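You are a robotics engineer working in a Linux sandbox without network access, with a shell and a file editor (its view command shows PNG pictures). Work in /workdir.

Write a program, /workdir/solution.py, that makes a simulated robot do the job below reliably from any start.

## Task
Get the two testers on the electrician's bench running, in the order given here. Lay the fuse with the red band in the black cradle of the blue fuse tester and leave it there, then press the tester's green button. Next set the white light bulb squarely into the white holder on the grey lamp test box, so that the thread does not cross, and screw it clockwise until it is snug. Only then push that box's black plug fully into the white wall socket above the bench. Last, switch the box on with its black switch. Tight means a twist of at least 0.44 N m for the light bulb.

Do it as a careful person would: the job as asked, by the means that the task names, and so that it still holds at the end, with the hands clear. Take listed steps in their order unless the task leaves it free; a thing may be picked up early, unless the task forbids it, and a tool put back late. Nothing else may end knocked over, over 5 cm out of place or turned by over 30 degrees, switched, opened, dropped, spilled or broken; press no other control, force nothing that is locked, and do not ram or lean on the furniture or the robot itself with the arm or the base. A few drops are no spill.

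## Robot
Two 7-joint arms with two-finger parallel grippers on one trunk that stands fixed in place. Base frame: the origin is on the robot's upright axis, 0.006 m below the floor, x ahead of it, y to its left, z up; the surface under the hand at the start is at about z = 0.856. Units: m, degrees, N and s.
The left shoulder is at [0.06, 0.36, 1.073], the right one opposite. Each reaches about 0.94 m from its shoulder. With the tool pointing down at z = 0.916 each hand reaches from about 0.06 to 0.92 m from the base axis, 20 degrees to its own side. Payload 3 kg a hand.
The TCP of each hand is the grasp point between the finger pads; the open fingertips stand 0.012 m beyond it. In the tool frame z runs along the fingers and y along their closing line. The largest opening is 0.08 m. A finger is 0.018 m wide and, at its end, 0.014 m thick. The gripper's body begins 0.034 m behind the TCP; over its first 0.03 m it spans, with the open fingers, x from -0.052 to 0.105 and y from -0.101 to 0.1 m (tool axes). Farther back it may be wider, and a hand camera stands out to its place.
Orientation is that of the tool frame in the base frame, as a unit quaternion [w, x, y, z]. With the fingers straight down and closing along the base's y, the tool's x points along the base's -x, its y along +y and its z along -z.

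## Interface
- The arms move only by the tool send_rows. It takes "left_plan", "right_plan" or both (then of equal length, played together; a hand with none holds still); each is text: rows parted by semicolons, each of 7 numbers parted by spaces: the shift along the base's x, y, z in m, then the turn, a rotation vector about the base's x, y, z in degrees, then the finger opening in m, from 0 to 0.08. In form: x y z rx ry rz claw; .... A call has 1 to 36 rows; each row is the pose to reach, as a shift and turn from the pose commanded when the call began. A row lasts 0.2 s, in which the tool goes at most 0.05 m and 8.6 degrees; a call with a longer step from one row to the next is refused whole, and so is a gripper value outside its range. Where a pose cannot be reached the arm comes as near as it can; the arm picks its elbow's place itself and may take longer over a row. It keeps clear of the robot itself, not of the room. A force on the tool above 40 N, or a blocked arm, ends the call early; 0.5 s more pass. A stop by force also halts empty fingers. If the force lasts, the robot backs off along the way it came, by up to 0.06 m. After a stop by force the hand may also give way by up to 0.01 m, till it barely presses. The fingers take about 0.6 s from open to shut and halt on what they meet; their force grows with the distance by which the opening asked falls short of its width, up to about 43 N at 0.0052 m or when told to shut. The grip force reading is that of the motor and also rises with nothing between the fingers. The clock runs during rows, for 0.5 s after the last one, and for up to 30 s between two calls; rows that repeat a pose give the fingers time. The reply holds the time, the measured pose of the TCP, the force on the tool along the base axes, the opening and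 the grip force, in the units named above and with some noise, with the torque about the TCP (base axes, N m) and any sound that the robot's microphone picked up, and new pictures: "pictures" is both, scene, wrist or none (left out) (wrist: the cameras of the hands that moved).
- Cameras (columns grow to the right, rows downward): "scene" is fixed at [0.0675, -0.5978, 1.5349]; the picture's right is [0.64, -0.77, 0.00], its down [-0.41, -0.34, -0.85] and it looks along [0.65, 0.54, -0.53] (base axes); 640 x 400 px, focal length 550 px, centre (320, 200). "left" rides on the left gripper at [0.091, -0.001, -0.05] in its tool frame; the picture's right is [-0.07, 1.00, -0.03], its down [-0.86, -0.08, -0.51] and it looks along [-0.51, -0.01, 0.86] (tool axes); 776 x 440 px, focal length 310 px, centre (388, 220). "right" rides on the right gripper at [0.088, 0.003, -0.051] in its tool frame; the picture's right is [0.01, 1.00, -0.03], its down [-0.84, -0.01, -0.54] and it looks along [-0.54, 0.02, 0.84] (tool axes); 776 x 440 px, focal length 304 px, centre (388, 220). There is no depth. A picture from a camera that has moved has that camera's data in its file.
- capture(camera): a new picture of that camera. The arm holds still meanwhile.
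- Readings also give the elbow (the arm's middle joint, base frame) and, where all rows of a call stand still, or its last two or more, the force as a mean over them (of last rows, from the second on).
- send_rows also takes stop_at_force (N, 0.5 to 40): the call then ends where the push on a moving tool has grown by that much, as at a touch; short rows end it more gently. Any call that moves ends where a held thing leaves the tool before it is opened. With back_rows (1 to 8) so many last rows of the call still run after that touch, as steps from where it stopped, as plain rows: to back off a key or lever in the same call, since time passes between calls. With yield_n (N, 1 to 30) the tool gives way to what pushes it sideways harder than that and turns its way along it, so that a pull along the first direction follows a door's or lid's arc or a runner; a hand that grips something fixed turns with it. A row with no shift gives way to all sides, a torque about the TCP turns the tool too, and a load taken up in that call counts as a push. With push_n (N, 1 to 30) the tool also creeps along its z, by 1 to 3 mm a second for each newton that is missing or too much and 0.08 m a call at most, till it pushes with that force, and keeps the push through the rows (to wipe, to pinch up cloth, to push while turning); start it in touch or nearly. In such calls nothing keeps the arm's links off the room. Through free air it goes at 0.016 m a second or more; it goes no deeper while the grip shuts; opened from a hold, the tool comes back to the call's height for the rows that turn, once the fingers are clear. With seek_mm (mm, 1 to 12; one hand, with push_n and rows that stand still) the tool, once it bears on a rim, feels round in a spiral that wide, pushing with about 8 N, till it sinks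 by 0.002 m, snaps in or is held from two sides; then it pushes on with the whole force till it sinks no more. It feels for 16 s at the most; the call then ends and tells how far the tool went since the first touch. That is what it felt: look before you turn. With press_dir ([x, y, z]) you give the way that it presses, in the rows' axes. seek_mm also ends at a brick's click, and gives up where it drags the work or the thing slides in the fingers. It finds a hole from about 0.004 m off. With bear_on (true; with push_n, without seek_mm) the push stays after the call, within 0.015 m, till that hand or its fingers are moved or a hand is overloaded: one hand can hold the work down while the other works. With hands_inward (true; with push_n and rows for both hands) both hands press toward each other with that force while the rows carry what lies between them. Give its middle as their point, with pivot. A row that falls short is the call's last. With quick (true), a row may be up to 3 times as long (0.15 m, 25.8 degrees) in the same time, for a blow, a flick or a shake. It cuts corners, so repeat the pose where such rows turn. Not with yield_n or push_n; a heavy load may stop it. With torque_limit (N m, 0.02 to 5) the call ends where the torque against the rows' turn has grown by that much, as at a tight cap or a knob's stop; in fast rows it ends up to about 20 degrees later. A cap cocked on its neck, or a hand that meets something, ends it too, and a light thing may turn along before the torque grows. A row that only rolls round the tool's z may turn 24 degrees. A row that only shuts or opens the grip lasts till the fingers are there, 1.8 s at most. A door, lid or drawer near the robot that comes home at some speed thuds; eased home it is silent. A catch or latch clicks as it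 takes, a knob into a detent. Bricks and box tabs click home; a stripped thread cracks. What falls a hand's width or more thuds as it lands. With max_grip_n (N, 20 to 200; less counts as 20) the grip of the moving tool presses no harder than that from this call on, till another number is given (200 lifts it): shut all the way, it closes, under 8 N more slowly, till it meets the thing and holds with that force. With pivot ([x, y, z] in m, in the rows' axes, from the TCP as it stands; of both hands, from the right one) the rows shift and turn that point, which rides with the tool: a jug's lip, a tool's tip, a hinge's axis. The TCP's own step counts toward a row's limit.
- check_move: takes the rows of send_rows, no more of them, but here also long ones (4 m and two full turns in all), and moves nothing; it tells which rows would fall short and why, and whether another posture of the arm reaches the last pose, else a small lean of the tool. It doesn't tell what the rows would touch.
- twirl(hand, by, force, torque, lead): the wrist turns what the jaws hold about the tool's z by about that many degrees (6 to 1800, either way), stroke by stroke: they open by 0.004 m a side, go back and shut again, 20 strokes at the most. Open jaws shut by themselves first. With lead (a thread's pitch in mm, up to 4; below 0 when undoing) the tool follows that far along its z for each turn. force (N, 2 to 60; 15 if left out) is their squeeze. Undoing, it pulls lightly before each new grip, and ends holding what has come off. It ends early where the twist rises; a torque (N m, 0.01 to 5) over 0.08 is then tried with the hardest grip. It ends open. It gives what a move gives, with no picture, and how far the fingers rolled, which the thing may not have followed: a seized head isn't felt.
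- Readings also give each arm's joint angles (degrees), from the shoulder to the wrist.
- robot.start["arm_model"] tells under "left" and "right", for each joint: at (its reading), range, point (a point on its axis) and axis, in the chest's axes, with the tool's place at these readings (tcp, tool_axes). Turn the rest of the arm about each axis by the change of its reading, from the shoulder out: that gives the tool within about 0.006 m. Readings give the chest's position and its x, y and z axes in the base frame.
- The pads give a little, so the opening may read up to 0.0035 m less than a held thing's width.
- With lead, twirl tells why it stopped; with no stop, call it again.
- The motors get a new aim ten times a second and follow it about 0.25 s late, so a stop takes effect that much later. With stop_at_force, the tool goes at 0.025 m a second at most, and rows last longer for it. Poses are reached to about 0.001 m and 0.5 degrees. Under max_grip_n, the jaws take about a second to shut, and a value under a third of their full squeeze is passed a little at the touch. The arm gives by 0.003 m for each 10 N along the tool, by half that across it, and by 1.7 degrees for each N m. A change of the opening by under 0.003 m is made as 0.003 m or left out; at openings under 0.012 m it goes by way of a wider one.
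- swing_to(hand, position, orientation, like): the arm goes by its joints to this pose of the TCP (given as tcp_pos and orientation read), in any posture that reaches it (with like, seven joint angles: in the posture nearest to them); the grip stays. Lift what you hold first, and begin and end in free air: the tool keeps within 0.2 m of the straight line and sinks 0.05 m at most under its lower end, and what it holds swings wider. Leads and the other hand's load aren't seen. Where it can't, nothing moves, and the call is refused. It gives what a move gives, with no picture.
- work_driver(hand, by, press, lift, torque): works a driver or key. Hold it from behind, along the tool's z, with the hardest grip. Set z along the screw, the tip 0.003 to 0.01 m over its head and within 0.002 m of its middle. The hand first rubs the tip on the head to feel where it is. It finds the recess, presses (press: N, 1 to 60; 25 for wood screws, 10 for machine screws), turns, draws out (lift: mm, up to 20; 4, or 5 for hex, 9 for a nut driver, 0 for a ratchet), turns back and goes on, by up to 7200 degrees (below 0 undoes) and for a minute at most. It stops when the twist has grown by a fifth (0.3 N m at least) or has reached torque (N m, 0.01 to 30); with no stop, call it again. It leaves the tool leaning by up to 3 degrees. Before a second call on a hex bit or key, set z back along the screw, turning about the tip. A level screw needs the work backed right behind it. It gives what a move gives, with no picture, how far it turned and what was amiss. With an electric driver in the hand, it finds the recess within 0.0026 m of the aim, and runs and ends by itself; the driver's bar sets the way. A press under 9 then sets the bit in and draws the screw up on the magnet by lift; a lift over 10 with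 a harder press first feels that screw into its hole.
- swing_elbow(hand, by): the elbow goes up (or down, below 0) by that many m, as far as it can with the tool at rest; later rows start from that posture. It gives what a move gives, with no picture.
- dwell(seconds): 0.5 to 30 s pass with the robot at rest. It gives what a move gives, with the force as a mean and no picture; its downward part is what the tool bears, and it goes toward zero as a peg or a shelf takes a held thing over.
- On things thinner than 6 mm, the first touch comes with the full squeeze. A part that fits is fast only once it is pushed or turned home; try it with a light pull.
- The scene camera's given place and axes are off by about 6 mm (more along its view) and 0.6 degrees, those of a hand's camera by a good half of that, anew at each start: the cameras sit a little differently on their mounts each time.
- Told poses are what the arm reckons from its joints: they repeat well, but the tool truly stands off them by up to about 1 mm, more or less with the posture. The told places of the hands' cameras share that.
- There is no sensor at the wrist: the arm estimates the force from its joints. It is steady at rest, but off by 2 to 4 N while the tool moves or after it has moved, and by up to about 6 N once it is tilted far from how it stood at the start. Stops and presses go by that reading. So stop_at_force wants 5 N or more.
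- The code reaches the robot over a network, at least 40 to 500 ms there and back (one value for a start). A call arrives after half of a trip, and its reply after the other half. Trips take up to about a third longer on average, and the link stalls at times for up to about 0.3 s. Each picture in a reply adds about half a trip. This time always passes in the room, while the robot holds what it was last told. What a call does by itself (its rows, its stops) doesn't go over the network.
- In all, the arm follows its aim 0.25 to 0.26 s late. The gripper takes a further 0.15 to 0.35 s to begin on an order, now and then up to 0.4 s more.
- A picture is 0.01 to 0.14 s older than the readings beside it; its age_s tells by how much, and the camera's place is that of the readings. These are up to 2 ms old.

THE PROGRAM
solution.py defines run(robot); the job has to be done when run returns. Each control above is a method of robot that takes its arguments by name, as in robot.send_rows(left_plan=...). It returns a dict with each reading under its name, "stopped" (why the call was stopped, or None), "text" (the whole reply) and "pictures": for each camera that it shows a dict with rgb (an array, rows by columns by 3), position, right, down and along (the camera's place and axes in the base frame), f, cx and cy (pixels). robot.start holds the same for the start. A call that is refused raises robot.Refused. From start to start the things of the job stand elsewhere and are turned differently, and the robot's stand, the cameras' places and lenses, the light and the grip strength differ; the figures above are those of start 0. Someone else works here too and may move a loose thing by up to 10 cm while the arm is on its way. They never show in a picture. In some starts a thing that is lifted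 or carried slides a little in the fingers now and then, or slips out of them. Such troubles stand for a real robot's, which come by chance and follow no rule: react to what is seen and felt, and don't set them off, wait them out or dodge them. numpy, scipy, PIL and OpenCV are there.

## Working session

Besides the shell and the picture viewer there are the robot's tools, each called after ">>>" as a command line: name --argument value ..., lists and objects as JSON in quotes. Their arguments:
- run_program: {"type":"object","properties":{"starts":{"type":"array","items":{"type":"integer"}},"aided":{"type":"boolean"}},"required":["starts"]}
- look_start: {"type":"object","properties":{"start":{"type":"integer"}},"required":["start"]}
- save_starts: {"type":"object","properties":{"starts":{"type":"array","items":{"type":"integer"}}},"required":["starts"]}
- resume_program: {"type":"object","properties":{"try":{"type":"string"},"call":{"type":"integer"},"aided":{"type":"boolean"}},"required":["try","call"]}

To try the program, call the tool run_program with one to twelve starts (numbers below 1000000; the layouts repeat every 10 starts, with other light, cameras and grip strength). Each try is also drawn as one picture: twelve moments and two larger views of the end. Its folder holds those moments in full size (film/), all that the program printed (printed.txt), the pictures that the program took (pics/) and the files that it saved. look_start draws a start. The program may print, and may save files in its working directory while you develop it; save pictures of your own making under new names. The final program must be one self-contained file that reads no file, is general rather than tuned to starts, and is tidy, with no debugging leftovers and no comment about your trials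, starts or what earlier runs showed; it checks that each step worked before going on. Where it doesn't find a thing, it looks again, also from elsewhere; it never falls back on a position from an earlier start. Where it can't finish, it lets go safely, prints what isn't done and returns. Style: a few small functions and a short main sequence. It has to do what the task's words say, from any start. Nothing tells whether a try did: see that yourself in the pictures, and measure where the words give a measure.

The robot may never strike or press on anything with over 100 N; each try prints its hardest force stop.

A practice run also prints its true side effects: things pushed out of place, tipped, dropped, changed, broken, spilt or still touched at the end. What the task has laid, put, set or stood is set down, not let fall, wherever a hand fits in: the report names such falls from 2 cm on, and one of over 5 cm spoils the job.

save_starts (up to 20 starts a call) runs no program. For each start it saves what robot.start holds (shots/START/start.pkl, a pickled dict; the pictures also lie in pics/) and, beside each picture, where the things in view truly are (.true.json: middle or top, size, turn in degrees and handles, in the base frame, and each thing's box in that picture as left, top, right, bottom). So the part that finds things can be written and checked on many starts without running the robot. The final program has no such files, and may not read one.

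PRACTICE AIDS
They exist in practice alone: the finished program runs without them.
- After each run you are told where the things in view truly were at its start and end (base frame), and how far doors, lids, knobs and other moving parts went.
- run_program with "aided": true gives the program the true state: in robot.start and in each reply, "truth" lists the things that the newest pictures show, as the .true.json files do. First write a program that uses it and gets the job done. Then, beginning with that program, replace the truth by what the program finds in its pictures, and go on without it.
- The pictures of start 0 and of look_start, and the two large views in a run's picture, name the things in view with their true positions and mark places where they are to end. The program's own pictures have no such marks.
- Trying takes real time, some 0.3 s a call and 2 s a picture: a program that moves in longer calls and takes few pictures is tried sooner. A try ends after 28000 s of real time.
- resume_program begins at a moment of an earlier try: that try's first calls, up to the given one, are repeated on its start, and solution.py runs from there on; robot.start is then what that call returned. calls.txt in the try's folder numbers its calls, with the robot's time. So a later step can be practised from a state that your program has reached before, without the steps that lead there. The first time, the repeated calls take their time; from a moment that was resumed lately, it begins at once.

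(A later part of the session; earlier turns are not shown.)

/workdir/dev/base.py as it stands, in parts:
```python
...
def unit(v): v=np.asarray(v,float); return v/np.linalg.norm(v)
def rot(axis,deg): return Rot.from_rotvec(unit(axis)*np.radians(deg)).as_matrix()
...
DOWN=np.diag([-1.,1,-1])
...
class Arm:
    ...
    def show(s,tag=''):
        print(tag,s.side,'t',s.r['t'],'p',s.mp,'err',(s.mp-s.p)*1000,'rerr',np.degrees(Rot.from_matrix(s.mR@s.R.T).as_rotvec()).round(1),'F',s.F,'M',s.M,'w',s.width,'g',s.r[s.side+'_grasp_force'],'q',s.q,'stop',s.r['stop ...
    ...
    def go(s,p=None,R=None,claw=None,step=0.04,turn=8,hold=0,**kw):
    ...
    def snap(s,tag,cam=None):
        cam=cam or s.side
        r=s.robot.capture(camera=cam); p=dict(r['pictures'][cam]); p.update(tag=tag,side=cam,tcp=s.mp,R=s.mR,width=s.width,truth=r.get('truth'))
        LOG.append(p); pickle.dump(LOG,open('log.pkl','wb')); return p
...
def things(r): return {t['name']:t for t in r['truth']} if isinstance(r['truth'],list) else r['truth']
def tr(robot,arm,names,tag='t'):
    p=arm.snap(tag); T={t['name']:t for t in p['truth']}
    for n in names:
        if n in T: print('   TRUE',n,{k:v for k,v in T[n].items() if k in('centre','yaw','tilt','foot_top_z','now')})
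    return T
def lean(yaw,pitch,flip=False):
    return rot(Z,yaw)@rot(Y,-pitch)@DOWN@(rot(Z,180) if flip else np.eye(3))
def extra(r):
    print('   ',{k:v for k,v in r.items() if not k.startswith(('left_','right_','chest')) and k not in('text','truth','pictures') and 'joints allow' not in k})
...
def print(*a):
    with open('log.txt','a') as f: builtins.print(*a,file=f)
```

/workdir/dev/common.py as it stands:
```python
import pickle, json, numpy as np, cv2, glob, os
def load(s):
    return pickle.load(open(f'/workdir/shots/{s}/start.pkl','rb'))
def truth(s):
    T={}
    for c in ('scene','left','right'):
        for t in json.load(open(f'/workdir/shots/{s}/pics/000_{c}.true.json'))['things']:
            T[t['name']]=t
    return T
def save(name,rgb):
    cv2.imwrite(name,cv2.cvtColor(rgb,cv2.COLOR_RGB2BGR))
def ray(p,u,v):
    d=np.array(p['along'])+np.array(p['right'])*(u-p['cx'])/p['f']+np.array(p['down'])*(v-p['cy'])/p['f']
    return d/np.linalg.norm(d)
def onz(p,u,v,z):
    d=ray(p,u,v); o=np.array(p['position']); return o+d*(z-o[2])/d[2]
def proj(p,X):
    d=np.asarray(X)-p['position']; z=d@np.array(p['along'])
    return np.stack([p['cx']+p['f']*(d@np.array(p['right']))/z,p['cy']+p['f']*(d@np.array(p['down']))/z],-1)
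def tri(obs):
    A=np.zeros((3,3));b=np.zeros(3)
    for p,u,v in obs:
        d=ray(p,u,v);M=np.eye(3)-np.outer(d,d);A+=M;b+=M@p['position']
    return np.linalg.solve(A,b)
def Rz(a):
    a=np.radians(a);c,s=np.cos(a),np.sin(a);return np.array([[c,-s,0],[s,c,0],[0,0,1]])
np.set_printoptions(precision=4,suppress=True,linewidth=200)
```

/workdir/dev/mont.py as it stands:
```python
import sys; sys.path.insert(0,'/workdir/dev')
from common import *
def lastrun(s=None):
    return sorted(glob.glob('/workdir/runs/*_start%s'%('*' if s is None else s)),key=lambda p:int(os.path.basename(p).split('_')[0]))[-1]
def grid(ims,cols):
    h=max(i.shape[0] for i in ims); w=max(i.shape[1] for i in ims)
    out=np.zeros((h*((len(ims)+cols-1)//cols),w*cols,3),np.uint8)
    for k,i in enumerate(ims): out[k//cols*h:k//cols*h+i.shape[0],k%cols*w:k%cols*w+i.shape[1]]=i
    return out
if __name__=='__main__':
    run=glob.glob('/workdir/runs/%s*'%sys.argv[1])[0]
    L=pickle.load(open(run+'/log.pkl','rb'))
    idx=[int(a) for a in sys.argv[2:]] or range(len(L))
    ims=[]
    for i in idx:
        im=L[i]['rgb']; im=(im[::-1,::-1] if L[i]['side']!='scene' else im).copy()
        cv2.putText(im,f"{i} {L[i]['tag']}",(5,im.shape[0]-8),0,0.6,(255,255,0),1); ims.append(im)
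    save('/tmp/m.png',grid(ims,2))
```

>>> run_program --starts '[5]' --aided true

```text
start 5: the program ran to its end; ended at 40 s after 17 calls; force stops 0; side effects: test bulb tipped; picture: runs/006_start5/film.png
truly, at the start (base frame, m): red fuse middle [0.367, 0.266, 0.851], turned 153.0 degrees; fuse cradle top [0.466, 0.235, 0.884], turned -95.0 degrees; fuse test button middle [0.547, 0.183, 0.888], slid to -0.0 (shut 0.0, open 0.004); lamp test box middle [0.649, -0.277, 0.89], turned -48.0 degrees; lamp test box plug middle [0.598, -0.545, 0.864], turned 48.0 degrees; lamp test box socket middle [0.835, -0.441, 1.012], turned -94.0 degrees; lamp test switch middle [0.621, -0.369, 0.871], turned to -0.0 degrees (shut 0.0, open 50.0); ties drawer middle [0.773, -0.036, 1.429], slid to 0.0252 (shut 0.0, open 0.128); spares drawer middle [0.798, -0.038, 1.299], slid to -0.0 (shut 0.0, open 0.128); ferrules drawer middle [0.78, 0.064, 1.429], slid to 0.0252 (shut 0.0, open 0.128); saddles drawer middle [0.759, -0.235, 1.299], slid to 0.0252 (shut 0.0, open 0.128); pins drawer middle [0.798, -0.038, 1.364], slid to 0.0 (shut 0.0, open 0.128); caps drawer middle [0.805, 0.062, 1.299], slid to -0.0 (shut 0.0, open 0.128); blanks drawer middle [0.805, 0.062, 1.364], slid to 0.0 (shut 0.0, open 0.128); bushes drawer middle [0.798, -0.038, 1.234], slid to 0.0 (shut 0.0, open 0.128); couplers drawer middle [0.805, 0.062, 1.234], slid to -0.0 (shut 0.0, open 0.128)
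truly, at the end (base frame, m): red fuse middle [0.367, 0.266, 0.851], turned 153.0 degrees; fuse cradle top [0.466, 0.235, 0.884], turned -95.0 degrees; fuse test button middle [0.547, 0.183, 0.888], slid to -0.0 (shut 0.0, open 0.004); lamp test box middle [0.649, -0.277, 0.89], turned -48.0 degrees; lamp test box plug middle [0.598, -0.545, 0.864], turned 48.0 degrees; lamp test box socket middle [0.835, -0.441, 1.012], turned -94.0 degrees; light bulb middle [0.524, -0.297, 0.868], turned -164.0 degrees; fuse tester middle [0.506, 0.231, 0.868], turned -95.0 degrees; double socket plate middle [0.445, -0.323, 0.856], turned -93.0 degrees; single back box middle [0.449, -0.144, 0.86], turned -96.0 degrees; double socket plate middle [0.445, -0.321, 0.847], turned -96.0 degrees; blue fuse middle [0.474, 0.034, 0.851], turned -54.0 degrees; yellow fuse middle [0.39, 0.062, 0.851], turned -131.0 degrees; markers drawer middle [0.784, -0.237, 1.234], slid to -0.0 (shut 0.0, open 0.128); lamp test box cord middle [0.714, -0.463, 0.858]; lock rings drawer middle [0.791, -0.137, 1.234], slid to 0.0 (shut 0.0, open 0.128)
truly, parts that move: fuse test button slides from 0 (shut) to 4 (open) mm: -0 at the start, -0 to -0 on the way, -0 at the end; lamp test switch turns from 0 (shut) to 50 (open) degrees: -0 at the start, -0 to -0 on the way, -0 at the end; ties drawer slides from 0 (shut) to 128 (open) mm: 25.2 at the start, 25.2 to 25.2 on the way, 25.2 at the end; spares drawer slides from 0 (shut) to 128 (open) mm: -0 at the start, -0 to -0 on the way, -0 at the end; ferrules drawer slides from 0 (shut) to 128 (open) mm: 25.2 at the start, 25.2 to 25.2 on the way, 25.2 at the end; saddles drawer slides from 0 (shut) to 128 (open) mm: 25.2 at the start, 25.2 to 25.2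 on the way, 25.2 at the end; pins drawer slides from 0 (shut) to 128 (open) mm: 0 at the start, 0 to 0 on the way, 0 at the end; caps drawer slides from 0 (shut) to 128 (open) mm: -0 at the start, -0 to -0 on the way, -0 at the end
```

```bash
cd /workdir; cat runs/006*/log.txt | cut -c1-420
```

```text
   TRUE light bulb {'centre': [0.56, -0.044, 0.896], 'yaw': -5.0, 'tilt': 0, 'foot_top_z': [0.842, 0.949]}
   TRUE lamp test box {'centre': [0.649, -0.277, 0.89], 'yaw': -48.0, 'tilt': 0, 'foot_top_z': [0.842, 0.937]}
at bulb right t 8.8 p [ 0.5601 -0.0436  0.9243] err [0.1 0.4 0.3] rerr [0. 0. 0.] F [ 1.5 -2.6  1.5] M [0.32 0.14 0.08] w 0.0799 g 0.1 q [ 13.   19.1  20.  117.5  -9.2  44.8  38.6] stop None
shut right t 10.4 p [ 0.5601 -0.0436  0.9242] err [0.1 0.4 0.2] rerr [0. 0. 0.] F [ 1.5 -2.5  1.6] M [0.34 0.13 0.09] w 0.0576 g 44.2 q [ 13.   19.1  20.  117.5  -9.2  44.8  38.6] stop None
   TRUE light bulb {'centre': [0.56, -0.044, 0.896], 'yaw': -5.0, 'tilt': 0, 'foot_top_z': [0.842, 0.949]}
   TRUE lamp test box {'centre': [0.649, -0.277, 0.89], 'yaw': -48.0, 'tilt': 0, 'foot_top_z': [0.842, 0.937]}
lift right t 12.3 p [ 0.5595 -0.044   1.0346] err [-0.5  0.   0.6] rerr [0. 0. 0.] F [ 0.8 -0.9 -0.2] M [ 0.17  0.07 -0.19] w 0.0576 g 43.4 q [ 11.9   9.9  21.4 112.2  -4.2  58.6  35.3] stop None
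   TRUE light bulb {'centre': [0.56, -0.044, 1.006], 'yaw': -5.0, 'tilt': 0, 'foot_top_z': [0.952, 1.059]}
   TRUE lamp test box {'centre': [0.649, -0.277, 0.89], 'yaw': -48.0, 'tilt': 0, 'foot_top_z': [0.842, 0.937]}
over right t 15.3 p [ 0.6193 -0.2444  1.0287] err [-0.2583 -0.0984 -0.3   ] rerr [0. 0. 0.] F [ 0.9 -0.4 -0.2] M [0.   0.27 0.08] w 0.0576 g 44.1 q [ -0.1   6.5  12.1 117.   -1.6  56.6  12.8] stop None
   TRUE light bulb {'centre': [0.62, -0.244, 1.0], 'yaw': -5.0, 'tilt': 0, 'foot_top_z': [0.947, 1.054]}
   TRUE lamp test box {'centre': [0.649, -0.277, 0.89], 'yaw': -48.0, 'tilt': 0, 'foot_top_z': [0.842, 0.937]}
in right t 17.5 p [ 0.6195 -0.2441  1.0192] err [0. 0. 0.] rerr [0. 0. 0.] F [ 0.4 -2.6  3.6] M [0.17 0.04 0.02] w 0.0576 g 44.1 q [  0.    7.2  12.  117.6  -1.8  55.3  13. ] stop stopped in row 7 (right hand): the force on the tool changed by as much as was asked; the commanded pose now lies on the row's line, as far along as the tool got
    {'stopped': "stopped in row 7 (right hand): the force on the tool changed by as much as was asked; the commanded pose now lies on the row's line, as far along as the tool got", 't': 17.5, 'stopped in row 7 (right hand)': "the force on the tool changed by as much as was asked; the commanded pose now lies on the row's line, as far along as the tool got"}
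   TRUE light bulb {'centre': [0.62, -0.244, 0.991], 'yaw': -5.0, 'tilt': 0, 'foot_top_z': [0.937, 1.044]}
   TRUE lamp test box {'centre': [0.649, -0.277, 0.89], 'yaw': -48.0, 'tilt': 0, 'foot_top_z': [0.842, 0.937]}
twirl right t 40.0 p [ 0.6196 -0.2438  1.0164] err [ 0.1  0.3 -2.8] rerr [-0.1  0.1 60. ] F [ 0.9 -1.4  1.5] M [-0.06  0.1  -0.13] w 0.0007 g 0.1 q [ -2.3   7.5  14.5 117.7  -2.3  55.1 -46.6] stop the grip shut on nothing
    {'stopped': 'the grip shut on nothing', 't': 40.0, 'fingers rolled': 60.0, 'strokes': 1}
   TRUE light bulb {'centre': [0.524, -0.297, 0.868], 'yaw': -164.0, 'tilt': 79, 'foot_top_z': [0.819, 0.918]}
   TRUE lamp test box {'centre': [0.649, -0.277, 0.89], 'yaw': -48.0, 'tilt': 0, 'foot_top_z': [0.842, 0.937]}
```

```bash
cd /workdir/dev; python3 -c "
from mont import *
L=pickle.load(open(lastrun()+'/log.pkl','rb'))
print([(i,l['tag']) for i,l in enumerate(L)])
def crop(p,X,r=40,k=8):
    u,v=proj(p,X); u,v=int(round(u)),int(round(v))
    im=cv2.getRectSubPix(p['rgb'],(2*r+1,2*r+1),(u,v))[::-1,::-1]
    return cv2.resize(im,(440,440),interpolation=cv2.INTER_CUBIC)
h=[0.62,-0.244,0.937]
save('/tmp/m.png',grid([np.hstack([crop(L[i],h,25) for i in (3,5,7)]),np.hstack([L[6]['rgb'][::-1,::-1],L[8]['rgb'][::-1,::-1]])],1))
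"
```

```text
[(0, 't'), (1, 't'), (2, 'held'), (3, 't'), (4, 'held'), (5, 't'), (6, 'over'), (7, 't'), (8, 't')]
```

View /tmp/m.png

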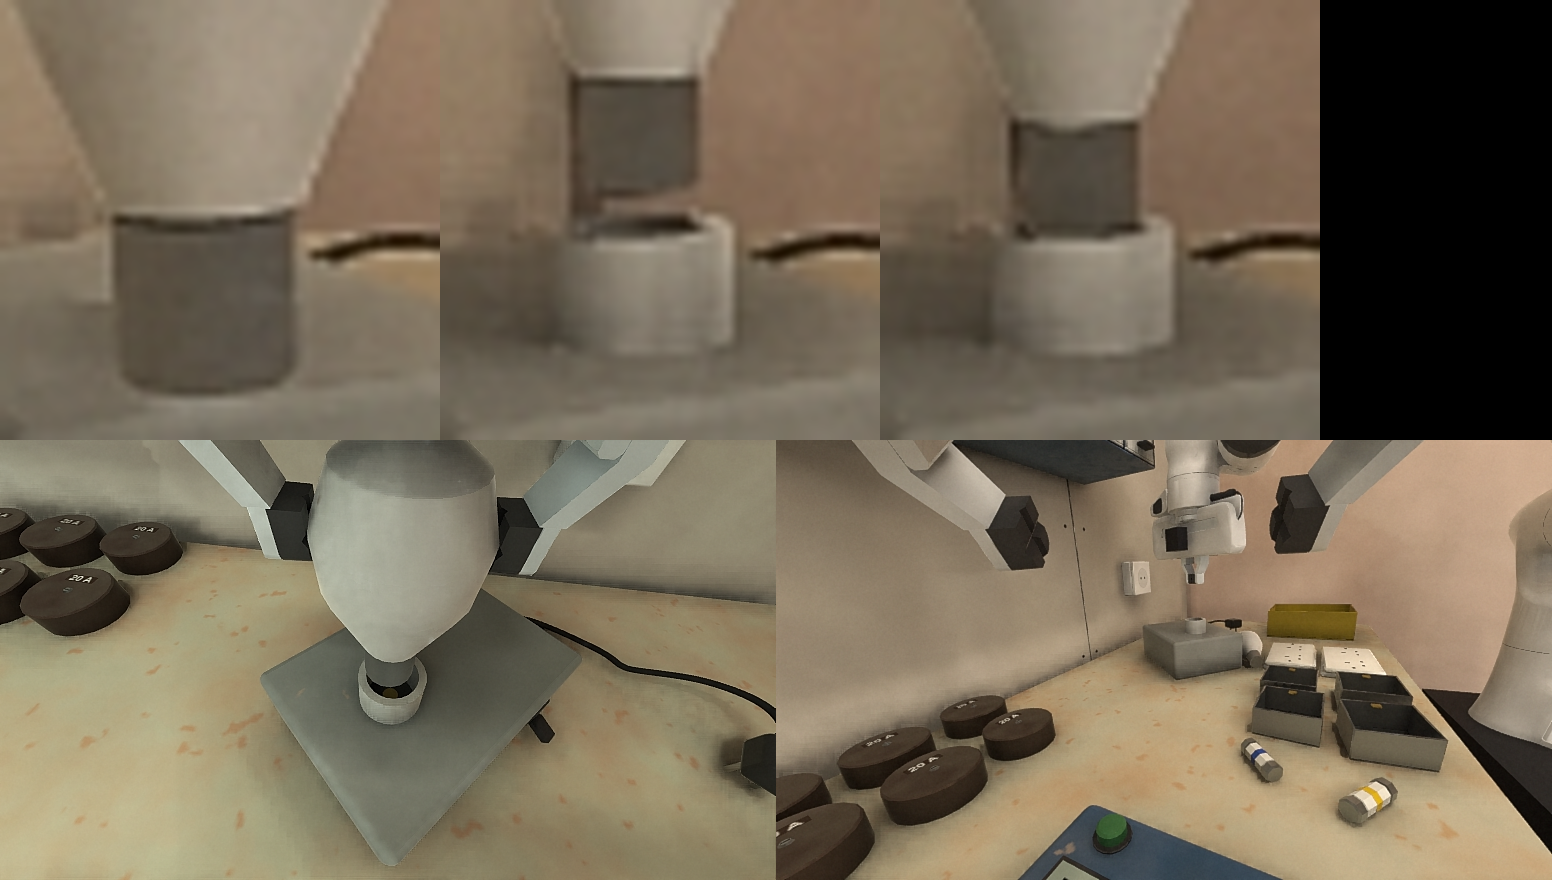

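```bash
cd /workdir; cat > dev/e2.py <<'E'
def run(robot):
    L,R=Arm(robot,'left'),Arm(robot,'right')
    T=things(robot.start); box=T['lamp test box']; z0=box['foot_top_z'][0]
    Rb=rot(Z,box['yaw']); holder=np.array([*box['centre'][:2],z0])+Rb@[-0.04,0,0.095]
    N=['light bulb','lamp test box']
    L.go([0.5,0.2,1.05],lean(-70,40)); T=tr(robot,L,N)
    b=np.array([*T['light bulb']['centre'][:2],z0+0.082])
    R.go(b+[0,0,0.1],DOWN); R.go(b,step=0.02)
    R.go(claw=0,hold=2)
    R.go(b+[0,0,0.11],step=0.02)
    R.go(holder+[0,0,0.082+0.01],lean(45,0),step=0.02); R.show('over'); T=tr(robot,L,N); R.snap('over')
    r=R.go(holder+[0,0,0.082-0.025],step=0.002,stop_at_force=6); R.show('in'); T=tr(robot,L,N); R.snap('in')
    for k in range(14):
        for j in range(2):
            r=R.go(R=rot(Z,-45)@R.R,turn=6,push_n=6,torque_limit=0.7); R.show('turn'); extra(r); T=tr(robot,L,N)
            if r['stopped']: break
        if r['stopped']: break
        R.go(claw=0.08,hold=2); R.go([*holder[:2],R.p[2]],lean(45,0),turn=8); R.go(claw=0,hold=2)
    R.snap('end')
E
cat dev/base.py dev/e2.py > solution.py
```

```text
(no output)
```

>>> run_program --starts '[5]' --aided true

```text
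start 5: the program ran to its end; ended at 46 s after 31 calls; force stops 0; side effects: test bulb is still touched; picture: runs/007_start5/film.png
truly, at the start (base frame, m): red fuse middle [0.367, 0.266, 0.851], turned 153.0 degrees; fuse cradle top [0.466, 0.235, 0.884], turned -95.0 degrees; fuse test button middle [0.547, 0.183, 0.888], slid to -0.0 (shut 0.0, open 0.004); lamp test box middle [0.649, -0.277, 0.89], turned -48.0 degrees; lamp test box plug middle [0.598, -0.545, 0.864], turned 48.0 degrees; lamp test box socket middle [0.835, -0.441, 1.012], turned -94.0 degrees; lamp test switch middle [0.621, -0.369, 0.871], turned to -0.0 degrees (shut 0.0, open 50.0); ties drawer middle [0.773, -0.036, 1.429], slid to 0.0252 (shut 0.0, open 0.128); spares drawer middle [0.798, -0.038, 1.299], slid to -0.0 (shut 0.0, open 0.128); ferrules drawer middle [0.78, 0.064, 1.429], slid to 0.0252 (shut 0.0, open 0.128); saddles drawer middle [0.759, -0.235, 1.299], slid to 0.0252 (shut 0.0, open 0.128); pins drawer middle [0.798, -0.038, 1.364], slid to 0.0 (shut 0.0, open 0.128); caps drawer middle [0.805, 0.062, 1.299], slid to -0.0 (shut 0.0, open 0.128); blanks drawer middle [0.805, 0.062, 1.364], slid to 0.0 (shut 0.0, open 0.128); bushes drawer middle [0.798, -0.038, 1.234], slid to 0.0 (shut 0.0, open 0.128); couplers drawer middle [0.805, 0.062, 1.234], slid to -0.0 (shut 0.0, open 0.128)
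truly, at the end (base frame, m): red fuse middle [0.367, 0.266, 0.851], turned 153.0 degrees; fuse cradle top [0.466, 0.235, 0.884], turned -95.0 degrees; fuse test button middle [0.547, 0.183, 0.888], slid to -0.0 (shut 0.0, open 0.004); lamp test box middle [0.65, -0.277, 0.89], turned -48.0 degrees; lamp test box plug middle [0.598, -0.545, 0.864], turned 48.0 degrees; lamp test box socket middle [0.835, -0.441, 1.012], turned -94.0 degrees; lamp test switch middle [0.622, -0.369, 0.871], turned to -0.0 degrees (shut 0.0, open 50.0); light bulb middle [0.623, -0.247, 0.968], turned 145.0 degrees; fuse tester middle [0.506, 0.231, 0.868], turned -95.0 degrees; double socket plate middle [0.446, -0.323, 0.856], turned -93.0 degrees; double socket plate middle [0.445, -0.321, 0.847], turned -96.0 degrees; single back box middle [0.449, -0.144, 0.86], turned -96.0 degrees; blue fuse middle [0.474, 0.034, 0.851], turned -54.0 degrees; yellow fuse middle [0.39, 0.062, 0.851], turned -131.0 degrees; lamp test box cord middle [0.715, -0.463, 0.858]; markers drawer middle [0.784, -0.237, 1.234], slid to -0.0 (shut 0.0, open 0.128)
truly, parts that move: fuse test button slides from 0 (shut) to 4 (open) mm: -0 at the start, -0 to -0 on the way, -0 at the end; lamp test switch turns from 0 (shut) to 50 (open) degrees: -0 at the start, -0 to -0 on the way, -0 at the end; ties drawer slides from 0 (shut) to 128 (open) mm: 25.2 at the start, 25.2 to 25.2 on the way, 25.2 at the end; spares drawer slides from 0 (shut) to 128 (open) mm: -0 at the start, -0 to -0 on the way, -0 at the end; ferrules drawer slides from 0 (shut) to 128 (open) mm: 25.2 at the start, 25.2 to 25.2 on the way, 25.2 at the end; saddles drawer slides from 0 (shut) to 128 (open) mm: 25.2 at the start, 25.2 to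 25.2 on the way, 25.2 at the end; pins drawer slides from 0 (shut) to 128 (open) mm: 0 at the start, 0 to 0 on the way, 0 at the end; caps drawer slides from 0 (shut) to 128 (open) mm: -0 at the start, -0 to -0 on the way, -0 at the end
```

```bash
cd /workdir; cat runs/007*/log.txt | sed -e 's/ q \[[^]]*\]//; s/ err .*rerr \[[^]]*\]//; s/TRUE //; s/.centre.: //; s/foot_top_z//' | grep -v "^    {'stopped': None, 't': [0-9.]*}" | awk '!s[$0]++' | cut -c1-320
```

```text
   light bulb {[0.56, -0.044, 0.896], 'yaw': -5.0, 'tilt': 0, '': [0.842, 0.949]}
   lamp test box {[0.649, -0.277, 0.89], 'yaw': -48.0, 'tilt': 0, '': [0.842, 0.937]}
over right t 13.9 p [ 0.6221 -0.2476  1.0286] F [-0.3 -0.3  1. ] M [-0.16  0.07  0.07] w 0.0576 g 44.1 stop None
   light bulb {[0.623, -0.247, 1.001], 'yaw': 39.0, 'tilt': 0, '': [0.947, 1.055]}
in right t 18.0 p [ 0.6217 -0.247   0.9989] F [-0.3 -1.6  2.1] M [0.1  0.01 0.04] w 0.0572 g 43.3 stop stopped in row 17 (right hand): the force on the tool changed by as much as was asked; the commanded pose now lies on the row's line, as far along as the tool got
   light bulb {[0.622, -0.247, 0.971], 'yaw': 40.0, 'tilt': 0, '': [0.917, 1.024]}
   lamp test box {[0.649, -0.276, 0.89], 'yaw': -48.0, 'tilt': 0, '': [0.842, 0.937]}
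turn right t 20.3 p [ 0.6215 -0.2465  0.9984] F [-0.7  0.8  5.4] M [ 0.05  0.12 -0.1 ] w 0.0572 g 43.7 stop None
   light bulb {[0.622, -0.247, 0.97], 'yaw': -5.0, 'tilt': 0, '': [0.917, 1.024]}
turn right t 22.6 p [ 0.6217 -0.2464  0.998 ] F [-1.4 -0.1  4.4] M [0.11 0.09 0.15] w 0.0572 g 43.3 stop None
   light bulb {[0.622, -0.247, 0.97], 'yaw': -50.0, 'tilt': 0, '': [0.916, 1.023]}
turn right t 31.4 p [ 0.6224 -0.2473  0.9965] F [-2.2  0.1  6.6] M [ 0.28  0.   -0.14] w 0.0576 g 43.5 stop None
   light bulb {[0.623, -0.247, 0.969], 'yaw': -94.0, 'tilt': 0, '': [0.916, 1.023]}
   lamp test box {[0.65, -0.277, 0.89], 'yaw': -48.0, 'tilt': 0, '': [0.842, 0.937]}
turn right t 33.7 p [ 0.6226 -0.2469  0.996 ] F [ 0.3 -1.7  5.8] M [ 0.27  0.21 -0.17] w 0.0576 g 43.7 stop None
   light bulb {[0.623, -0.247, 0.969], 'yaw': -139.0, 'tilt': 0, '': [0.915, 1.022]}
turn right t 42.5 p [ 0.6223 -0.2474  0.9937] F [-2.1 -0.8  6.7] M [ 0.14  0.12 -0.25] w 0.0576 g 44.0 stop None
   light bulb {[0.623, -0.247, 0.968], 'yaw': 176.0, 'tilt': 0, '': [0.915, 1.022]}
turn right t 45.3 p [ 0.6223 -0.2472  0.9932] F [-0.2 -0.6  1.1] M [ 0.3   0.02 -0.38] w 0.0572 g 42.5 stop stopped in row 7 (right hand): the torque grew by the amount asked; the commanded pose is now the measured one
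    {'stopped': 'stopped in row 7 (right hand): the torque grew by the amount asked; the commanded pose is now the measured one', 't': 45.3, 'stopped in row 7 (right hand)': 'the torque grew by the amount asked; the commanded pose is now the measured one'}
   light bulb {[0.623, -0.247, 0.968], 'yaw': 145.0, 'tilt': 0, '': [0.914, 1.021]}
```

```bash
cd /workdir; tail -7 runs/007*/calls.txt; cat > dev/e3.py <<'E'
def run(robot):
    L,R=Arm(robot,'left'),Arm(robot,'right'); R.claw=0
    for k in range(36):
        r=R.go(R=rot(Z,-3)@R.R,turn=1.5,hold=2)
        T=things(r); b=T.get('light bulb',{}); x=T.get('lamp test box',{})
        print(3*k+3,'F',R.F,'M',R.M,'bulb',b.get('yaw'),b.get('foot_top_z'),'box',x.get('yaw'),x.get('centre'),{k:v for k,v in r.items() if 'sound' in k or 'hear' in k},r['stopped'])
        if k%3==2: L.snap('x')
    print(r['text'][-400:])
E
cat dev/base.py dev/e3.py > solution.py
```

```text
25 38.8 s send_rows
26 40.4 s send_rows
27 42.5 s send_rows
28 42.6 s capture
29 45.3 s send_rows
30 45.4 s capture
31 45.5 s capture
```

>>> resume_program --try "007_start5" --call 28 --aided true

```text
start 5: the program ran to its end; ended at 100 s after 48 calls; force stops 0; side effects: test bulb is still touched; picture: runs/008_start5/film.png
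truly, at the start (base frame, m): red fuse middle [0.367, 0.266, 0.851], turned 153.0 degrees; fuse cradle top [0.466, 0.235, 0.884], turned -95.0 degrees; fuse test button middle [0.547, 0.183, 0.888], slid to -0.0 (shut 0.0, open 0.004); lamp test box middle [0.649, -0.277, 0.89], turned -48.0 degrees; lamp test box plug middle [0.598, -0.545, 0.864], turned 48.0 degrees; lamp test box socket middle [0.835, -0.441, 1.012], turned -94.0 degrees; lamp test switch middle [0.621, -0.369, 0.871], turned to -0.0 degrees (shut 0.0, open 50.0); ties drawer middle [0.773, -0.036, 1.429], slid to 0.0252 (shut 0.0, open 0.128); spares drawer middle [0.798, -0.038, 1.299], slid to -0.0 (shut 0.0, open 0.128); ferrules drawer middle [0.78, 0.064, 1.429], slid to 0.0252 (shut 0.0, open 0.128); saddles drawer middle [0.759, -0.235, 1.299], slid to 0.0252 (shut 0.0, open 0.128); pins drawer middle [0.798, -0.038, 1.364], slid to 0.0 (shut 0.0, open 0.128); caps drawer middle [0.805, 0.062, 1.299], slid to -0.0 (shut 0.0, open 0.128); blanks drawer middle [0.805, 0.062, 1.364], slid to 0.0 (shut 0.0, open 0.128); bushes drawer middle [0.798, -0.038, 1.234], slid to 0.0 (shut 0.0, open 0.128); couplers drawer middle [0.805, 0.062, 1.234], slid to -0.0 (shut 0.0, open 0.128)
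truly, at the end (base frame, m): red fuse middle [0.367, 0.266, 0.851], turned 153.0 degrees; fuse cradle top [0.466, 0.235, 0.884], turned -95.0 degrees; fuse test button middle [0.547, 0.183, 0.888], slid to -0.0 (shut 0.0, open 0.004); lamp test box middle [0.613, -0.288, 0.89], turned -103.0 degrees; lamp test box plug middle [0.523, -0.649, 0.862], turned 41.0 degrees; lamp test box socket middle [0.835, -0.441, 1.012], turned -94.0 degrees; lamp test switch middle [0.521, -0.318, 0.871], turned to -0.0 degrees (shut 0.0, open 50.0); light bulb middle [0.622, -0.249, 0.968], turned 74.0 degrees; fuse tester middle [0.506, 0.231, 0.868], turned -95.0 degrees; double socket plate middle [0.446, -0.323, 0.856], turned -93.0 degrees; double socket plate middle [0.445, -0.321, 0.847], turned -96.0 degrees; single back box middle [0.449, -0.144, 0.86], turned -96.0 degrees; blue fuse middle [0.474, 0.034, 0.851], turned -54.0 degrees; yellow fuse middle [0.39, 0.062, 0.851], turned -131.0 degrees; markers drawer middle [0.784, -0.237, 1.234], slid to -0.0 (shut 0.0, open 0.128); single back box middle [0.449, -0.054, 0.86], turned -96.0 degrees
truly, parts that move: fuse test button slides from 0 (shut) to 4 (open) mm: -0 at the start, -0 to -0 on the way, -0 at the end; lamp test switch turns from 0 (shut) to 50 (open) degrees: -0 at the start, -0 to -0 on the way, -0 at the end; ties drawer slides from 0 (shut) to 128 (open) mm: 25.2 at the start, 25.2 to 25.2 on the way, 25.2 at the end; spares drawer slides from 0 (shut) to 128 (open) mm: -0 at the start, -0 to -0 on the way, -0 at the end; ferrules drawer slides from 0 (shut) to 128 (open) mm: 25.2 at the start, 25.2 to 25.2 on the way, 25.2 at the end; saddles drawer slides from 0 (shut) to 128 (open) mm: 25.2 at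 the start, 25.2 to 25.2 on the way, 25.2 at the end; pins drawer slides from 0 (shut) to 128 (open) mm: 0 at the start, 0 to 0 on the way, 0 at the end; caps drawer slides from 0 (shut) to 128 (open) mm: -0 at the start, -0 to -0 on the way, -0 at the end
```

```bash
cd /workdir; cat runs/008*/log.txt | cut -c1-220
```

```text
3 F [-3.7 -0.4  7.1] M [ 0.16 -0.01  0.03] bulb 173.0 [0.915, 1.022] box -48.0 [0.65, -0.277, 0.89] {} None
6 F [-2.8 -0.1  7.5] M [0.23 0.05 0.03] bulb 170.0 [0.915, 1.022] box -48.0 [0.65, -0.277, 0.89] {} None
9 F [-1.9  0.7  5.8] M [-0.04 -0.05 -0.23] bulb 167.0 [0.914, 1.022] box -48.0 [0.65, -0.277, 0.89] {} None
12 F [-2.4 -0.5  5. ] M [ 0.24 -0.17  0.22] bulb 164.0 [0.914, 1.022] box -48.0 [0.65, -0.277, 0.89] {} None
15 F [-2.6 -1.2  5.6] M [ 0.12  0.01 -0.05] bulb 161.0 [0.914, 1.021] box -48.0 [0.65, -0.277, 0.89] {} None
18 F [ 1.7 -0.1  4.4] M [ 0.14  0.09 -0.13] bulb 158.0 [0.914, 1.021] box -48.0 [0.65, -0.277, 0.89] {} None
21 F [-2.5 -0.9  4.4] M [0.44 0.04 0.03] bulb 155.0 [0.914, 1.021] box -48.0 [0.65, -0.277, 0.89] {} None
24 F [ 2.  -0.2  3.4] M [0.3  0.   0.08] bulb 153.0 [0.914, 1.021] box -48.0 [0.65, -0.277, 0.89] {} None
27 F [1.  0.4 2.6] M [0.07 0.05 0.27] bulb 149.0 [0.914, 1.021] box -48.0 [0.65, -0.277, 0.89] {} None
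30 F [ 1.8 -1.4  4.3] M [ 0.43 -0.06  0.29] bulb 147.0 [0.914, 1.021] box -48.0 [0.65, -0.277, 0.89] {} None
33 F [ 1.  -0.7  4.7] M [0.41 0.14 0.56] bulb 144.0 [0.914, 1.021] box -48.0 [0.65, -0.277, 0.89] {} None
36 F [ 1.3 -0.4  4.4] M [ 0.28 -0.15  0.49] bulb 143.0 [0.914, 1.021] box -48.0 [0.65, -0.277, 0.89] {} None
39 F [ 0.9 -0.6  5. ] M [ 0.18 -0.04  0.53] bulb 140.0 [0.914, 1.021] box -48.0 [0.65, -0.277, 0.89] {} None
42 F [ 1.6 -1.3  4.2] M [0.16 0.09 0.68] bulb 138.0 [0.914, 1.021] box -48.0 [0.65, -0.277, 0.89] {} None
45 F [2.  0.3 5.5] M [0.17 0.17 0.78] bulb 136.0 [0.914, 1.021] box -48.0 [0.65, -0.277, 0.89] {} None
48 F [ 0.7 -1.1  3.6] M [0.5  0.07 0.81] bulb 133.0 [0.914, 1.021] box -48.0 [0.65, -0.277, 0.89] {} None
51 F [ 1.7 -0.2  5. ] M [-0.01  0.11  0.76] bulb 130.0 [0.914, 1.021] box -48.0 [0.649, -0.278, 0.89] {} None
54 F [ 2.6 -0.4  4.8] M [0.22 0.24 0.93] bulb 128.0 [0.914, 1.021] box -50.0 [0.649, -0.279, 0.89] {} None
57 F [ 0.8 -3.4  4.9] M [ 0.14 -0.11  0.97] bulb 125.0 [0.914, 1.021] box -52.0 [0.648, -0.28, 0.89] {} None
60 F [ 1.2 -2.6  2.4] M [ 0.23 -0.18  0.39] bulb 121.0 [0.914, 1.021] box -56.0 [0.645, -0.282, 0.89] {} None
63 F [ 1.8 -2.   4.9] M [0.17 0.27 0.42] bulb 118.0 [0.914, 1.021] box -59.0 [0.643, -0.283, 0.89] {} None
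66 F [ 0.9 -3.7  3.4] M [ 0.27 -0.06  0.45] bulb 116.0 [0.914, 1.021] box -62.0 [0.642, -0.284, 0.89] {} None
69 F [ 2.3 -1.7  4.9] M [0.08 0.23 0.59] bulb 113.0 [0.914, 1.021] box -65.0 [0.639, -0.285, 0.89] {} None
72 F [ 0.3 -2.   4.2] M [ 0.15 -0.23  0.54] bulb 109.0 [0.914, 1.021] box -68.0 [0.637, -0.286, 0.89] {} None
75 F [ 1.6 -1.3  2.5] M [0.04 0.07 0.59] bulb 107.0 [0.914, 1.021] box -71.0 [0.636, -0.287, 0.89] {} None
78 F [ 1.6 -2.7  4.4] M [0.1  0.42 0.27] bulb 103.0 [0.914, 1.021] box -74.0 [0.633, -0.287, 0.89] {} None
81 F [-0.3 -2.2  3.9] M [ 0.26 -0.14  0.57] bulb 101.0 [0.914, 1.021] box -77.0 [0.632, -0.288, 0.89] {} None
84 F [ 1.4 -0.6  2.9] M [0.12 0.08 0.33] bulb 98.0 [0.914, 1.021] box -80.0 [0.629, -0.289, 0.89] {} None
87 F [ 0.2 -1.4  2.1] M [0.3  0.05 0.39] bulb 94.0 [0.914, 1.021] box -83.0 [0.627, -0.289, 0.89] {} None
90 F [ 0.2 -2.4  3.7] M [ 0.04 -0.03  0.51] bulb 91.0 [0.914, 1.021] box -86.0 [0.625, -0.289, 0.89] {} None
93 F [ 1.1 -0.2  3.6] M [-0.29  0.02  0.4 ] bulb 89.0 [0.914, 1.021] box -89.0 [0.623, -0.289, 0.89] {} None
96 F [ 0.9 -2.2  4.3] M [0.16 0.04 0.59] bulb 86.0 [0.914, 1.021] box -92.0 [0.621, -0.289, 0.89] {} None
99 F [ 0.3 -2.1  4.2] M [ 0.1  -0.27  0.41] bulb 82.0 [0.914, 1.021] box -95.0 [0.618, -0.289, 0.89] {} None
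102 F [ 0.6 -0.9  3.7] M [ 0.06 -0.01  0.45] bulb 80.0 [0.914, 1.021] box -98.0 [0.617, -0.289, 0.89] {} None
105 F [ 0.6 -1.1  3.5] M [-0.07 -0.03  0.46] bulb 77.0 [0.914, 1.021] box -101.0 [0.614, -0.288, 0.89] {} None
108 F [ 0.9 -1.2  3.5] M [0.07 0.13 0.47] bulb 74.0 [0.914, 1.021] box -103.0 [0.613, -0.288, 0.89] {} None
right_mean force: [0.83, -1.21, 3.49]
right_moment: [0.07, 0.13, 0.47]
right_gripper_width: 0.0569
right_grasp_force: 40.3
right_joint angles: [10.2, 9.4, 1.1, 118.7, -0.3, 52.1, 118.4]
right_elbow: [0.1909, -0.3349, 1.3711]
right joints allow a turn about the tool's z of: [0.0, -330.0]
chest position: [-0.0003, 0.0003, 1.0729]
chest axes: [[1.0, 0.0, 0.0001], [0.0, 1.0, 0.0], [-0.0001, 0.0, 1.0]]
```

```bash
cd /workdir; cat > dev/e3.py <<'E'
def run(robot):
    L,R=Arm(robot,'left'),Arm(robot,'right'); R.claw=0
    def rep(tag,r):
        ex={k:v for k,v in r.items() if not k.startswith(('left','right','chest')) and k not in('text','truth','pictures','t','stopped')}
        rs=[robot.dwell(seconds=0.5) for _ in range(5)]; M=np.array([x['right_moment'] for x in rs])
        T=things(r); b=T.get('light bulb',{}); x=T.get('lamp test box',{})
        yaw=np.degrees(Rot.from_matrix(R.mR@R.R.T).as_rotvec())[2]
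        print(tag,'F',rs[-1]['right_mean force'],'Mz %.2f sd %.2f lag %.2f'%(M[:,2].mean(),M[:,2].std(),yaw),'bulb',b.get('yaw'),'box',x.get('yaw'),ex,r['stopped'])
    R.go(claw=0.08,hold=2); r=R.go(R=rot(Z,40)@R.R); rep('free ccw',r); r=R.go(R=rot(Z,-5)@R.R,turn=2); rep('free cw',r); R.go(claw=0,hold=2)
    r=R.go(R=rot(Z,-15)@R.R,turn=3); rep(15,r)
    r=R.go(R.p-[0,0,0.007],step=0.001); rep('push',r)
    for k in range(14):
        r=R.go(R=rot(Z,-6)@R.R,turn=2,hold=2); rep(21+6*k,r)
    r=R.go(claw=0.08,hold=2); rep('open',r)
E
cat dev/base.py dev/e3.py > solution.py
```

```text
(no output)
```

>>> resume_program --try "007_start5" --call 28 --aided true

```text
start 5: the program ran to its end; ended at 179 s after 116 calls; force stops 0; side effects: none; picture: runs/009_start5/film.png
truly, at the start (base frame, m): red fuse middle [0.367, 0.266, 0.851], turned 153.0 degrees; fuse cradle top [0.466, 0.235, 0.884], turned -95.0 degrees; fuse test button middle [0.547, 0.183, 0.888], slid to -0.0 (shut 0.0, open 0.004); lamp test box middle [0.649, -0.277, 0.89], turned -48.0 degrees; lamp test box plug middle [0.598, -0.545, 0.864], turned 48.0 degrees; lamp test box socket middle [0.835, -0.441, 1.012], turned -94.0 degrees; lamp test switch middle [0.621, -0.369, 0.871], turned to -0.0 degrees (shut 0.0, open 50.0); ties drawer middle [0.773, -0.036, 1.429], slid to 0.0252 (shut 0.0, open 0.128); spares drawer middle [0.798, -0.038, 1.299], slid to -0.0 (shut 0.0, open 0.128); ferrules drawer middle [0.78, 0.064, 1.429], slid to 0.0252 (shut 0.0, open 0.128); saddles drawer middle [0.759, -0.235, 1.299], slid to 0.0252 (shut 0.0, open 0.128); pins drawer middle [0.798, -0.038, 1.364], slid to 0.0 (shut 0.0, open 0.128); caps drawer middle [0.805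, 0.062, 1.299], slid to -0.0 (shut 0.0, open 0.128); blanks drawer middle [0.805, 0.062, 1.364], slid to 0.0 (shut 0.0, open 0.128); bushes drawer middle [0.798, -0.038, 1.234], slid to 0.0 (shut 0.0, open 0.128); couplers drawer middle [0.805, 0.062, 1.234], slid to -0.0 (shut 0.0, open 0.128)
truly, at the end (base frame, m): red fuse middle [0.367, 0.266, 0.851], turned 153.0 degrees; fuse cradle top [0.466, 0.235, 0.884], turned -95.0 degrees; fuse test button middle [0.547, 0.183, 0.888], slid to -0.0 (shut 0.0, open 0.004); lamp test box middle [0.626, -0.288, 0.89], turned -87.0 degrees; lamp test box plug middle [0.524, -0.628, 0.862], turned 44.0 degrees; lamp test box socket middle [0.835, -0.441, 1.012], turned -94.0 degrees; lamp test switch middle [0.546, -0.342, 0.871], turned to -0.0 degrees (shut 0.0, open 50.0); light bulb middle [0.623, -0.248, 0.968], turned 90.0 degrees; fuse tester middle [0.506, 0.231, 0.868], turned -95.0 degrees; double socket plate middle [0.446, -0.323, 0.856], turned -93.0 degrees; double socket plate middle [0.445, -0.321, 0.847], turned -96.0 degrees; single back box middle [0.449, -0.144, 0.86], turned -96.0 degrees; blue fuse middle [0.474, 0.034, 0.851], turned -54.0 degrees; yellow fuse middle [0.39, 0.062, 0.851], turned -131.0 degrees; markers drawer middle [0.784, -0.237, 1.234], slid to -0.0 (shut 0.0, open 0.128); single back box middle [0.449, -0.054, 0.86], turned -96.0 degrees
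truly, parts that move: fuse test button slides from 0 (shut) to 4 (open) mm: -0 at the start, -0 to -0 on the way, -0 at the end; lamp test switch turns from 0 (shut) to 50 (open) degrees: -0 at the start, -0 to -0 on the way, -0 at the end; ties drawer slides from 0 (shut) to 128 (open) mm: 25.2 at the start, 25.2 to 25.2 on the way, 25.2 at the end; spares drawer slides from 0 (shut) to 128 (open) mm: -0 at the start, -0 to -0 on the way, -0 at the end; ferrules drawer slides from 0 (shut) to 128 (open) mm: 25.2 at the start, 25.2 to 25.2 on the way, 25.2 at the end; saddles drawer slides from 0 (shut) to 128 (open) mm: 25.2 at the start, 25.2 to 25.2 on the way, 25.2 at the end; pins drawer slides from 0 (shut) to 128 (open) mm: 0 at the start, 0 to 0 on the way, 0 at the end; caps drawer slides from 0 (shut) to 128 (open) mm: -0 at the start, -0 to -0 on the way, -0 at the end
```

```bash
cd /workdir; cat runs/009*/log.txt | cut -c1-220
```

```text
free ccw F [0.64, -2.09, 0.19] Mz -0.07 sd 0.01 lag 0.02 bulb 176.0 box -48.0 {} None
free cw F [1.85, -0.52, 1.83] Mz -0.02 sd 0.01 lag -0.42 bulb 176.0 box -48.0 {} None
15 F [0.41, -1.07, -0.74] Mz 0.18 sd 0.01 lag 0.05 bulb 161.0 box -48.0 {} None
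push F [-3.52, -2.14, 12.83] Mz 0.12 sd 0.01 lag 0.05 bulb 161.0 box -48.0 {} None
21 F [-4.55, -1.22, 14.64] Mz 0.01 sd 0.04 lag 0.14 bulb 155.0 box -48.0 {} None
27 F [-5.18, -0.69, 14.29] Mz 0.25 sd 0.04 lag 0.60 bulb 150.0 box -48.0 {} None
33 F [-5.23, -2.58, 15.56] Mz 0.45 sd 0.03 lag 0.86 bulb 144.0 box -48.0 {} None
39 F [-5.04, -2.74, 14.6] Mz 0.51 sd 0.05 lag 1.02 bulb 139.0 box -48.0 {} None
45 F [-5.23, -1.8, 14.24] Mz 0.55 sd 0.02 lag 1.40 bulb 134.0 box -48.0 {} None
51 F [-1.13, -1.25, 13.21] Mz 0.98 sd 0.02 lag 1.41 bulb 129.0 box -48.0 {} None
57 F [-0.3, -0.3, 11.85] Mz 0.92 sd 0.06 lag 1.49 bulb 129.0 box -48.0 {} None
63 F [1.28, 0.0, 11.57] Mz 1.13 sd 0.05 lag 2.23 bulb 125.0 box -52.0 {} None
69 F [2.53, -1.0, 10.85] Mz 0.69 sd 0.04 lag 1.15 bulb 119.0 box -58.0 {} None
75 F [2.32, -0.7, 11.16] Mz 0.41 sd 0.03 lag 1.10 bulb 114.0 box -64.0 {} None
81 F [0.4, -1.53, 10.9] Mz 0.64 sd 0.07 lag 1.22 bulb 108.0 box -69.0 {} None
87 F [1.34, -1.25, 11.64] Mz 0.66 sd 0.04 lag 1.06 bulb 102.0 box -75.0 {} None
93 F [2.78, -2.13, 11.17] Mz 0.50 sd 0.08 lag 1.01 bulb 96.0 box -81.0 {} None
99 F [1.76, -2.6, 10.67] Mz 0.69 sd 0.06 lag 1.11 bulb 90.0 box -87.0 {} None
open F [0.5, -2.81, 0.56] Mz -0.04 sd 0.00 lag 1.37 bulb 90.0 box -87.0 {} None
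```

```bash
cd /workdir
cd dev; cat > kin.py <<'E'
from common import *
from scipy.spatial.transform import Rotation as Rot
from base import rot,unit,X,Y,Z,DOWN,lean
class Kin:
    def __init__(s,m,chest):
        s.at=np.radians(m['at']); s.lo,s.hi=np.radians(m['range']).T
        s.pt=np.array(m['point'])+chest; s.ax=np.array([unit(a) for a in m['axis']]); s.tcp=np.array(m['tcp'])+chest; s.R0=np.array(m['tool_axes']).T
    def fk(s,q):
        Rs=Rot.from_rotvec(s.ax*(q-s.at)[:,None]).as_matrix(); R=np.eye(3); t=np.zeros(3); P=[];A=[]
        for Ri,p,a in zip(Rs,s.pt,s.ax):
            P.append(R@p+t); A.append(R@a); t=t+R@(p-Ri@p); R=R@Ri
        return R@s.tcp+t,R@s.R0,np.array(P),np.array(A)
    def ik(s,p,R,q,n=30):
        for _ in range(n):
            p0,R0,P,A=s.fk(q); e=np.r_[p-p0,Rot.from_matrix(R@R0.T).as_rotvec()]
            if np.linalg.norm(e)<1e-4: break
            J=np.c_[np.cross(A,p0-P),A].T
            d=J.T@np.linalg.solve(J@J.T+1e-4*np.eye(6),e); q=np.clip(q+d/max(1,abs(d).max()/0.2),s.lo,s.hi)
        return q,np.linalg.norm(e)
if __name__=='__main__':
    d=load(0); L=pickle.load(open('/workdir/runs/004_start0/log.pkl','rb'))
    K=Kin(d['arm_model']['right'],np.array(d['chest position']))
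    Q={5:[-1.9,33.8,1.6,79.6,-0.9,66.6,-0.3],6:[-1.7,42.4,1.5,73.,-1.,64.6,-0.2],7:[-22.6,32.7,21.7,94.2,9.1,46.6,-71.],8:[-17.4,36.,23.3,86.,-15.4,61.1,-110.8],9:[-16.,31.1,24.8,93.7,11.4,44.1,-62.9],10:[-8.7,34.6,16.9,92.2,31.,-6.7,-39.6],11:[-116.3,-35.2,124.4,93.6,32.7,58.1,-10.]}
    for i in range(6,12):
        q=np.radians(Q[i-1]); p0,R0,_,_=K.fk(q); p,R=L[i]['tcp'],L[i]['R']; rv=Rot.from_matrix(R@R0.T).as_rotvec()
        for t in np.linspace(0,1,20): q,e=K.ik(p0+(p-p0)*t,Rot.from_rotvec(rv*t).as_matrix()@R0,q)
        print(np.degrees(q).round(1),Q[i],(K.fk(np.radians(Q[i]))[0]-p)*1000)
    # room
    for s in (0,9,5):
        d=load(s); T=truth(s); so=T['lamp test box socket']; R=Rz(so['yaw']+90); z0=so['centre'][2]-0.17; o=np.array([*so['centre'][:2],z0])
        pts={0:[(1897,136)],9:[(1926,637)],5:[(1977,650)]}[s]
        for x,y in pts: print('corner',(onz(d['pictures']['right'],775-(x-1416),439-y%440,z0)-o)@R)
    d=load(7); T=truth(7); so=T['lamp test box socket']; R=Rz(so['yaw']+90); z0=so['centre'][2]-0.17; o=np.array([*so['centre'][:2],z0])
    p=d['pictures']['right']; print('front corner',(onz(p,775-(2094-1416),439-774%440,z0)-o)@R)
    for x,y in((1990,580),(2100,480)):
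        r=ray(p,775-(x-1416),439-y%440)@R; c=(p['position']-o)@R; print('room corner',c+r*(0.011-c[0])/r[0])
    p=d['pictures']['left']; print('left corner',(onz(p,775-(866-640),439-626%440,z0)-o)@R)
    p=d['pictures']['right']
    for x,y,z in((1920,648,.075),(1992,636,.075),(2063,735,.075),(1788,686,.02),(1885,780,.02),(1657,719,.035),(1769,790,.035),(1638,590,.028),(1633,620,.028)): print((onz(p,775-(x-1416),439-y%440,z0+z)-o)@R)
E
python3 kin.py
```

```text
[-1.7 42.3  1.5 73.1 -1.  64.4 -0.2] [-1.7, 42.4, 1.5, 73.0, -1.0, 64.6, -0.2] [-0.1144  0.0548 -0.0451]
[-22.6  32.6  21.7  94.2   9.1  46.6 -70.9] [-22.6, 32.7, 21.7, 94.2, 9.1, 46.6, -71.0] [-0.1782  0.1981 -0.8506]
[ -17.6   36.    23.5   86.   -15.5   61.1 -110.7] [-17.4, 36.0, 23.3, 86.0, -15.4, 61.1, -110.8] [0.3313 0.3823 0.5945]
[-16.1  31.1  24.9  93.7  11.2  44.1 -62.8] [-16.0, 31.1, 24.8, 93.7, 11.4, 44.1, -62.9] [-0.2884  0.8528 -0.1153]
[ -8.6  34.5  16.6  92.4  30.1  -6.7 -38.6] [-8.7, 34.6, 16.9, 92.2, 31.0, -6.7, -39.6] [0.264  0.2332 0.2205]
[ 37.2  24.3 -21.4  94.9   9.2  52.8   3.2] [-116.3, -35.2, 124.4, 93.6, 32.7, 58.1, -10.0] [-0.2298  0.0626 -0.4213]
corner [ 0.0218 -0.185   0.    ]
corner [ 0.0095 -0.3517  0.    ]
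corner [ 0.0194 -0.352   0.    ]
front corner [-0.589  -0.3223  0.    ]
room corner [ 0.011  -0.5324 -0.1652]
room corner [ 0.011  -0.6389  0.14  ]
left corner [0.0229 0.975  0.    ]
[-0.338 -0.082  0.075]
[-0.3349 -0.2256  0.075 ]
[-0.53   -0.2435  0.075 ]
[-0.3487  0.1719  0.02  ]
[-0.5442  0.036   0.02  ]
[-0.382   0.4138  0.035 ]
[-0.5311  0.225   0.035 ]
[-0.0415  0.4948  0.028 ]
[-0.1339  0.4939  0.028 ]
```

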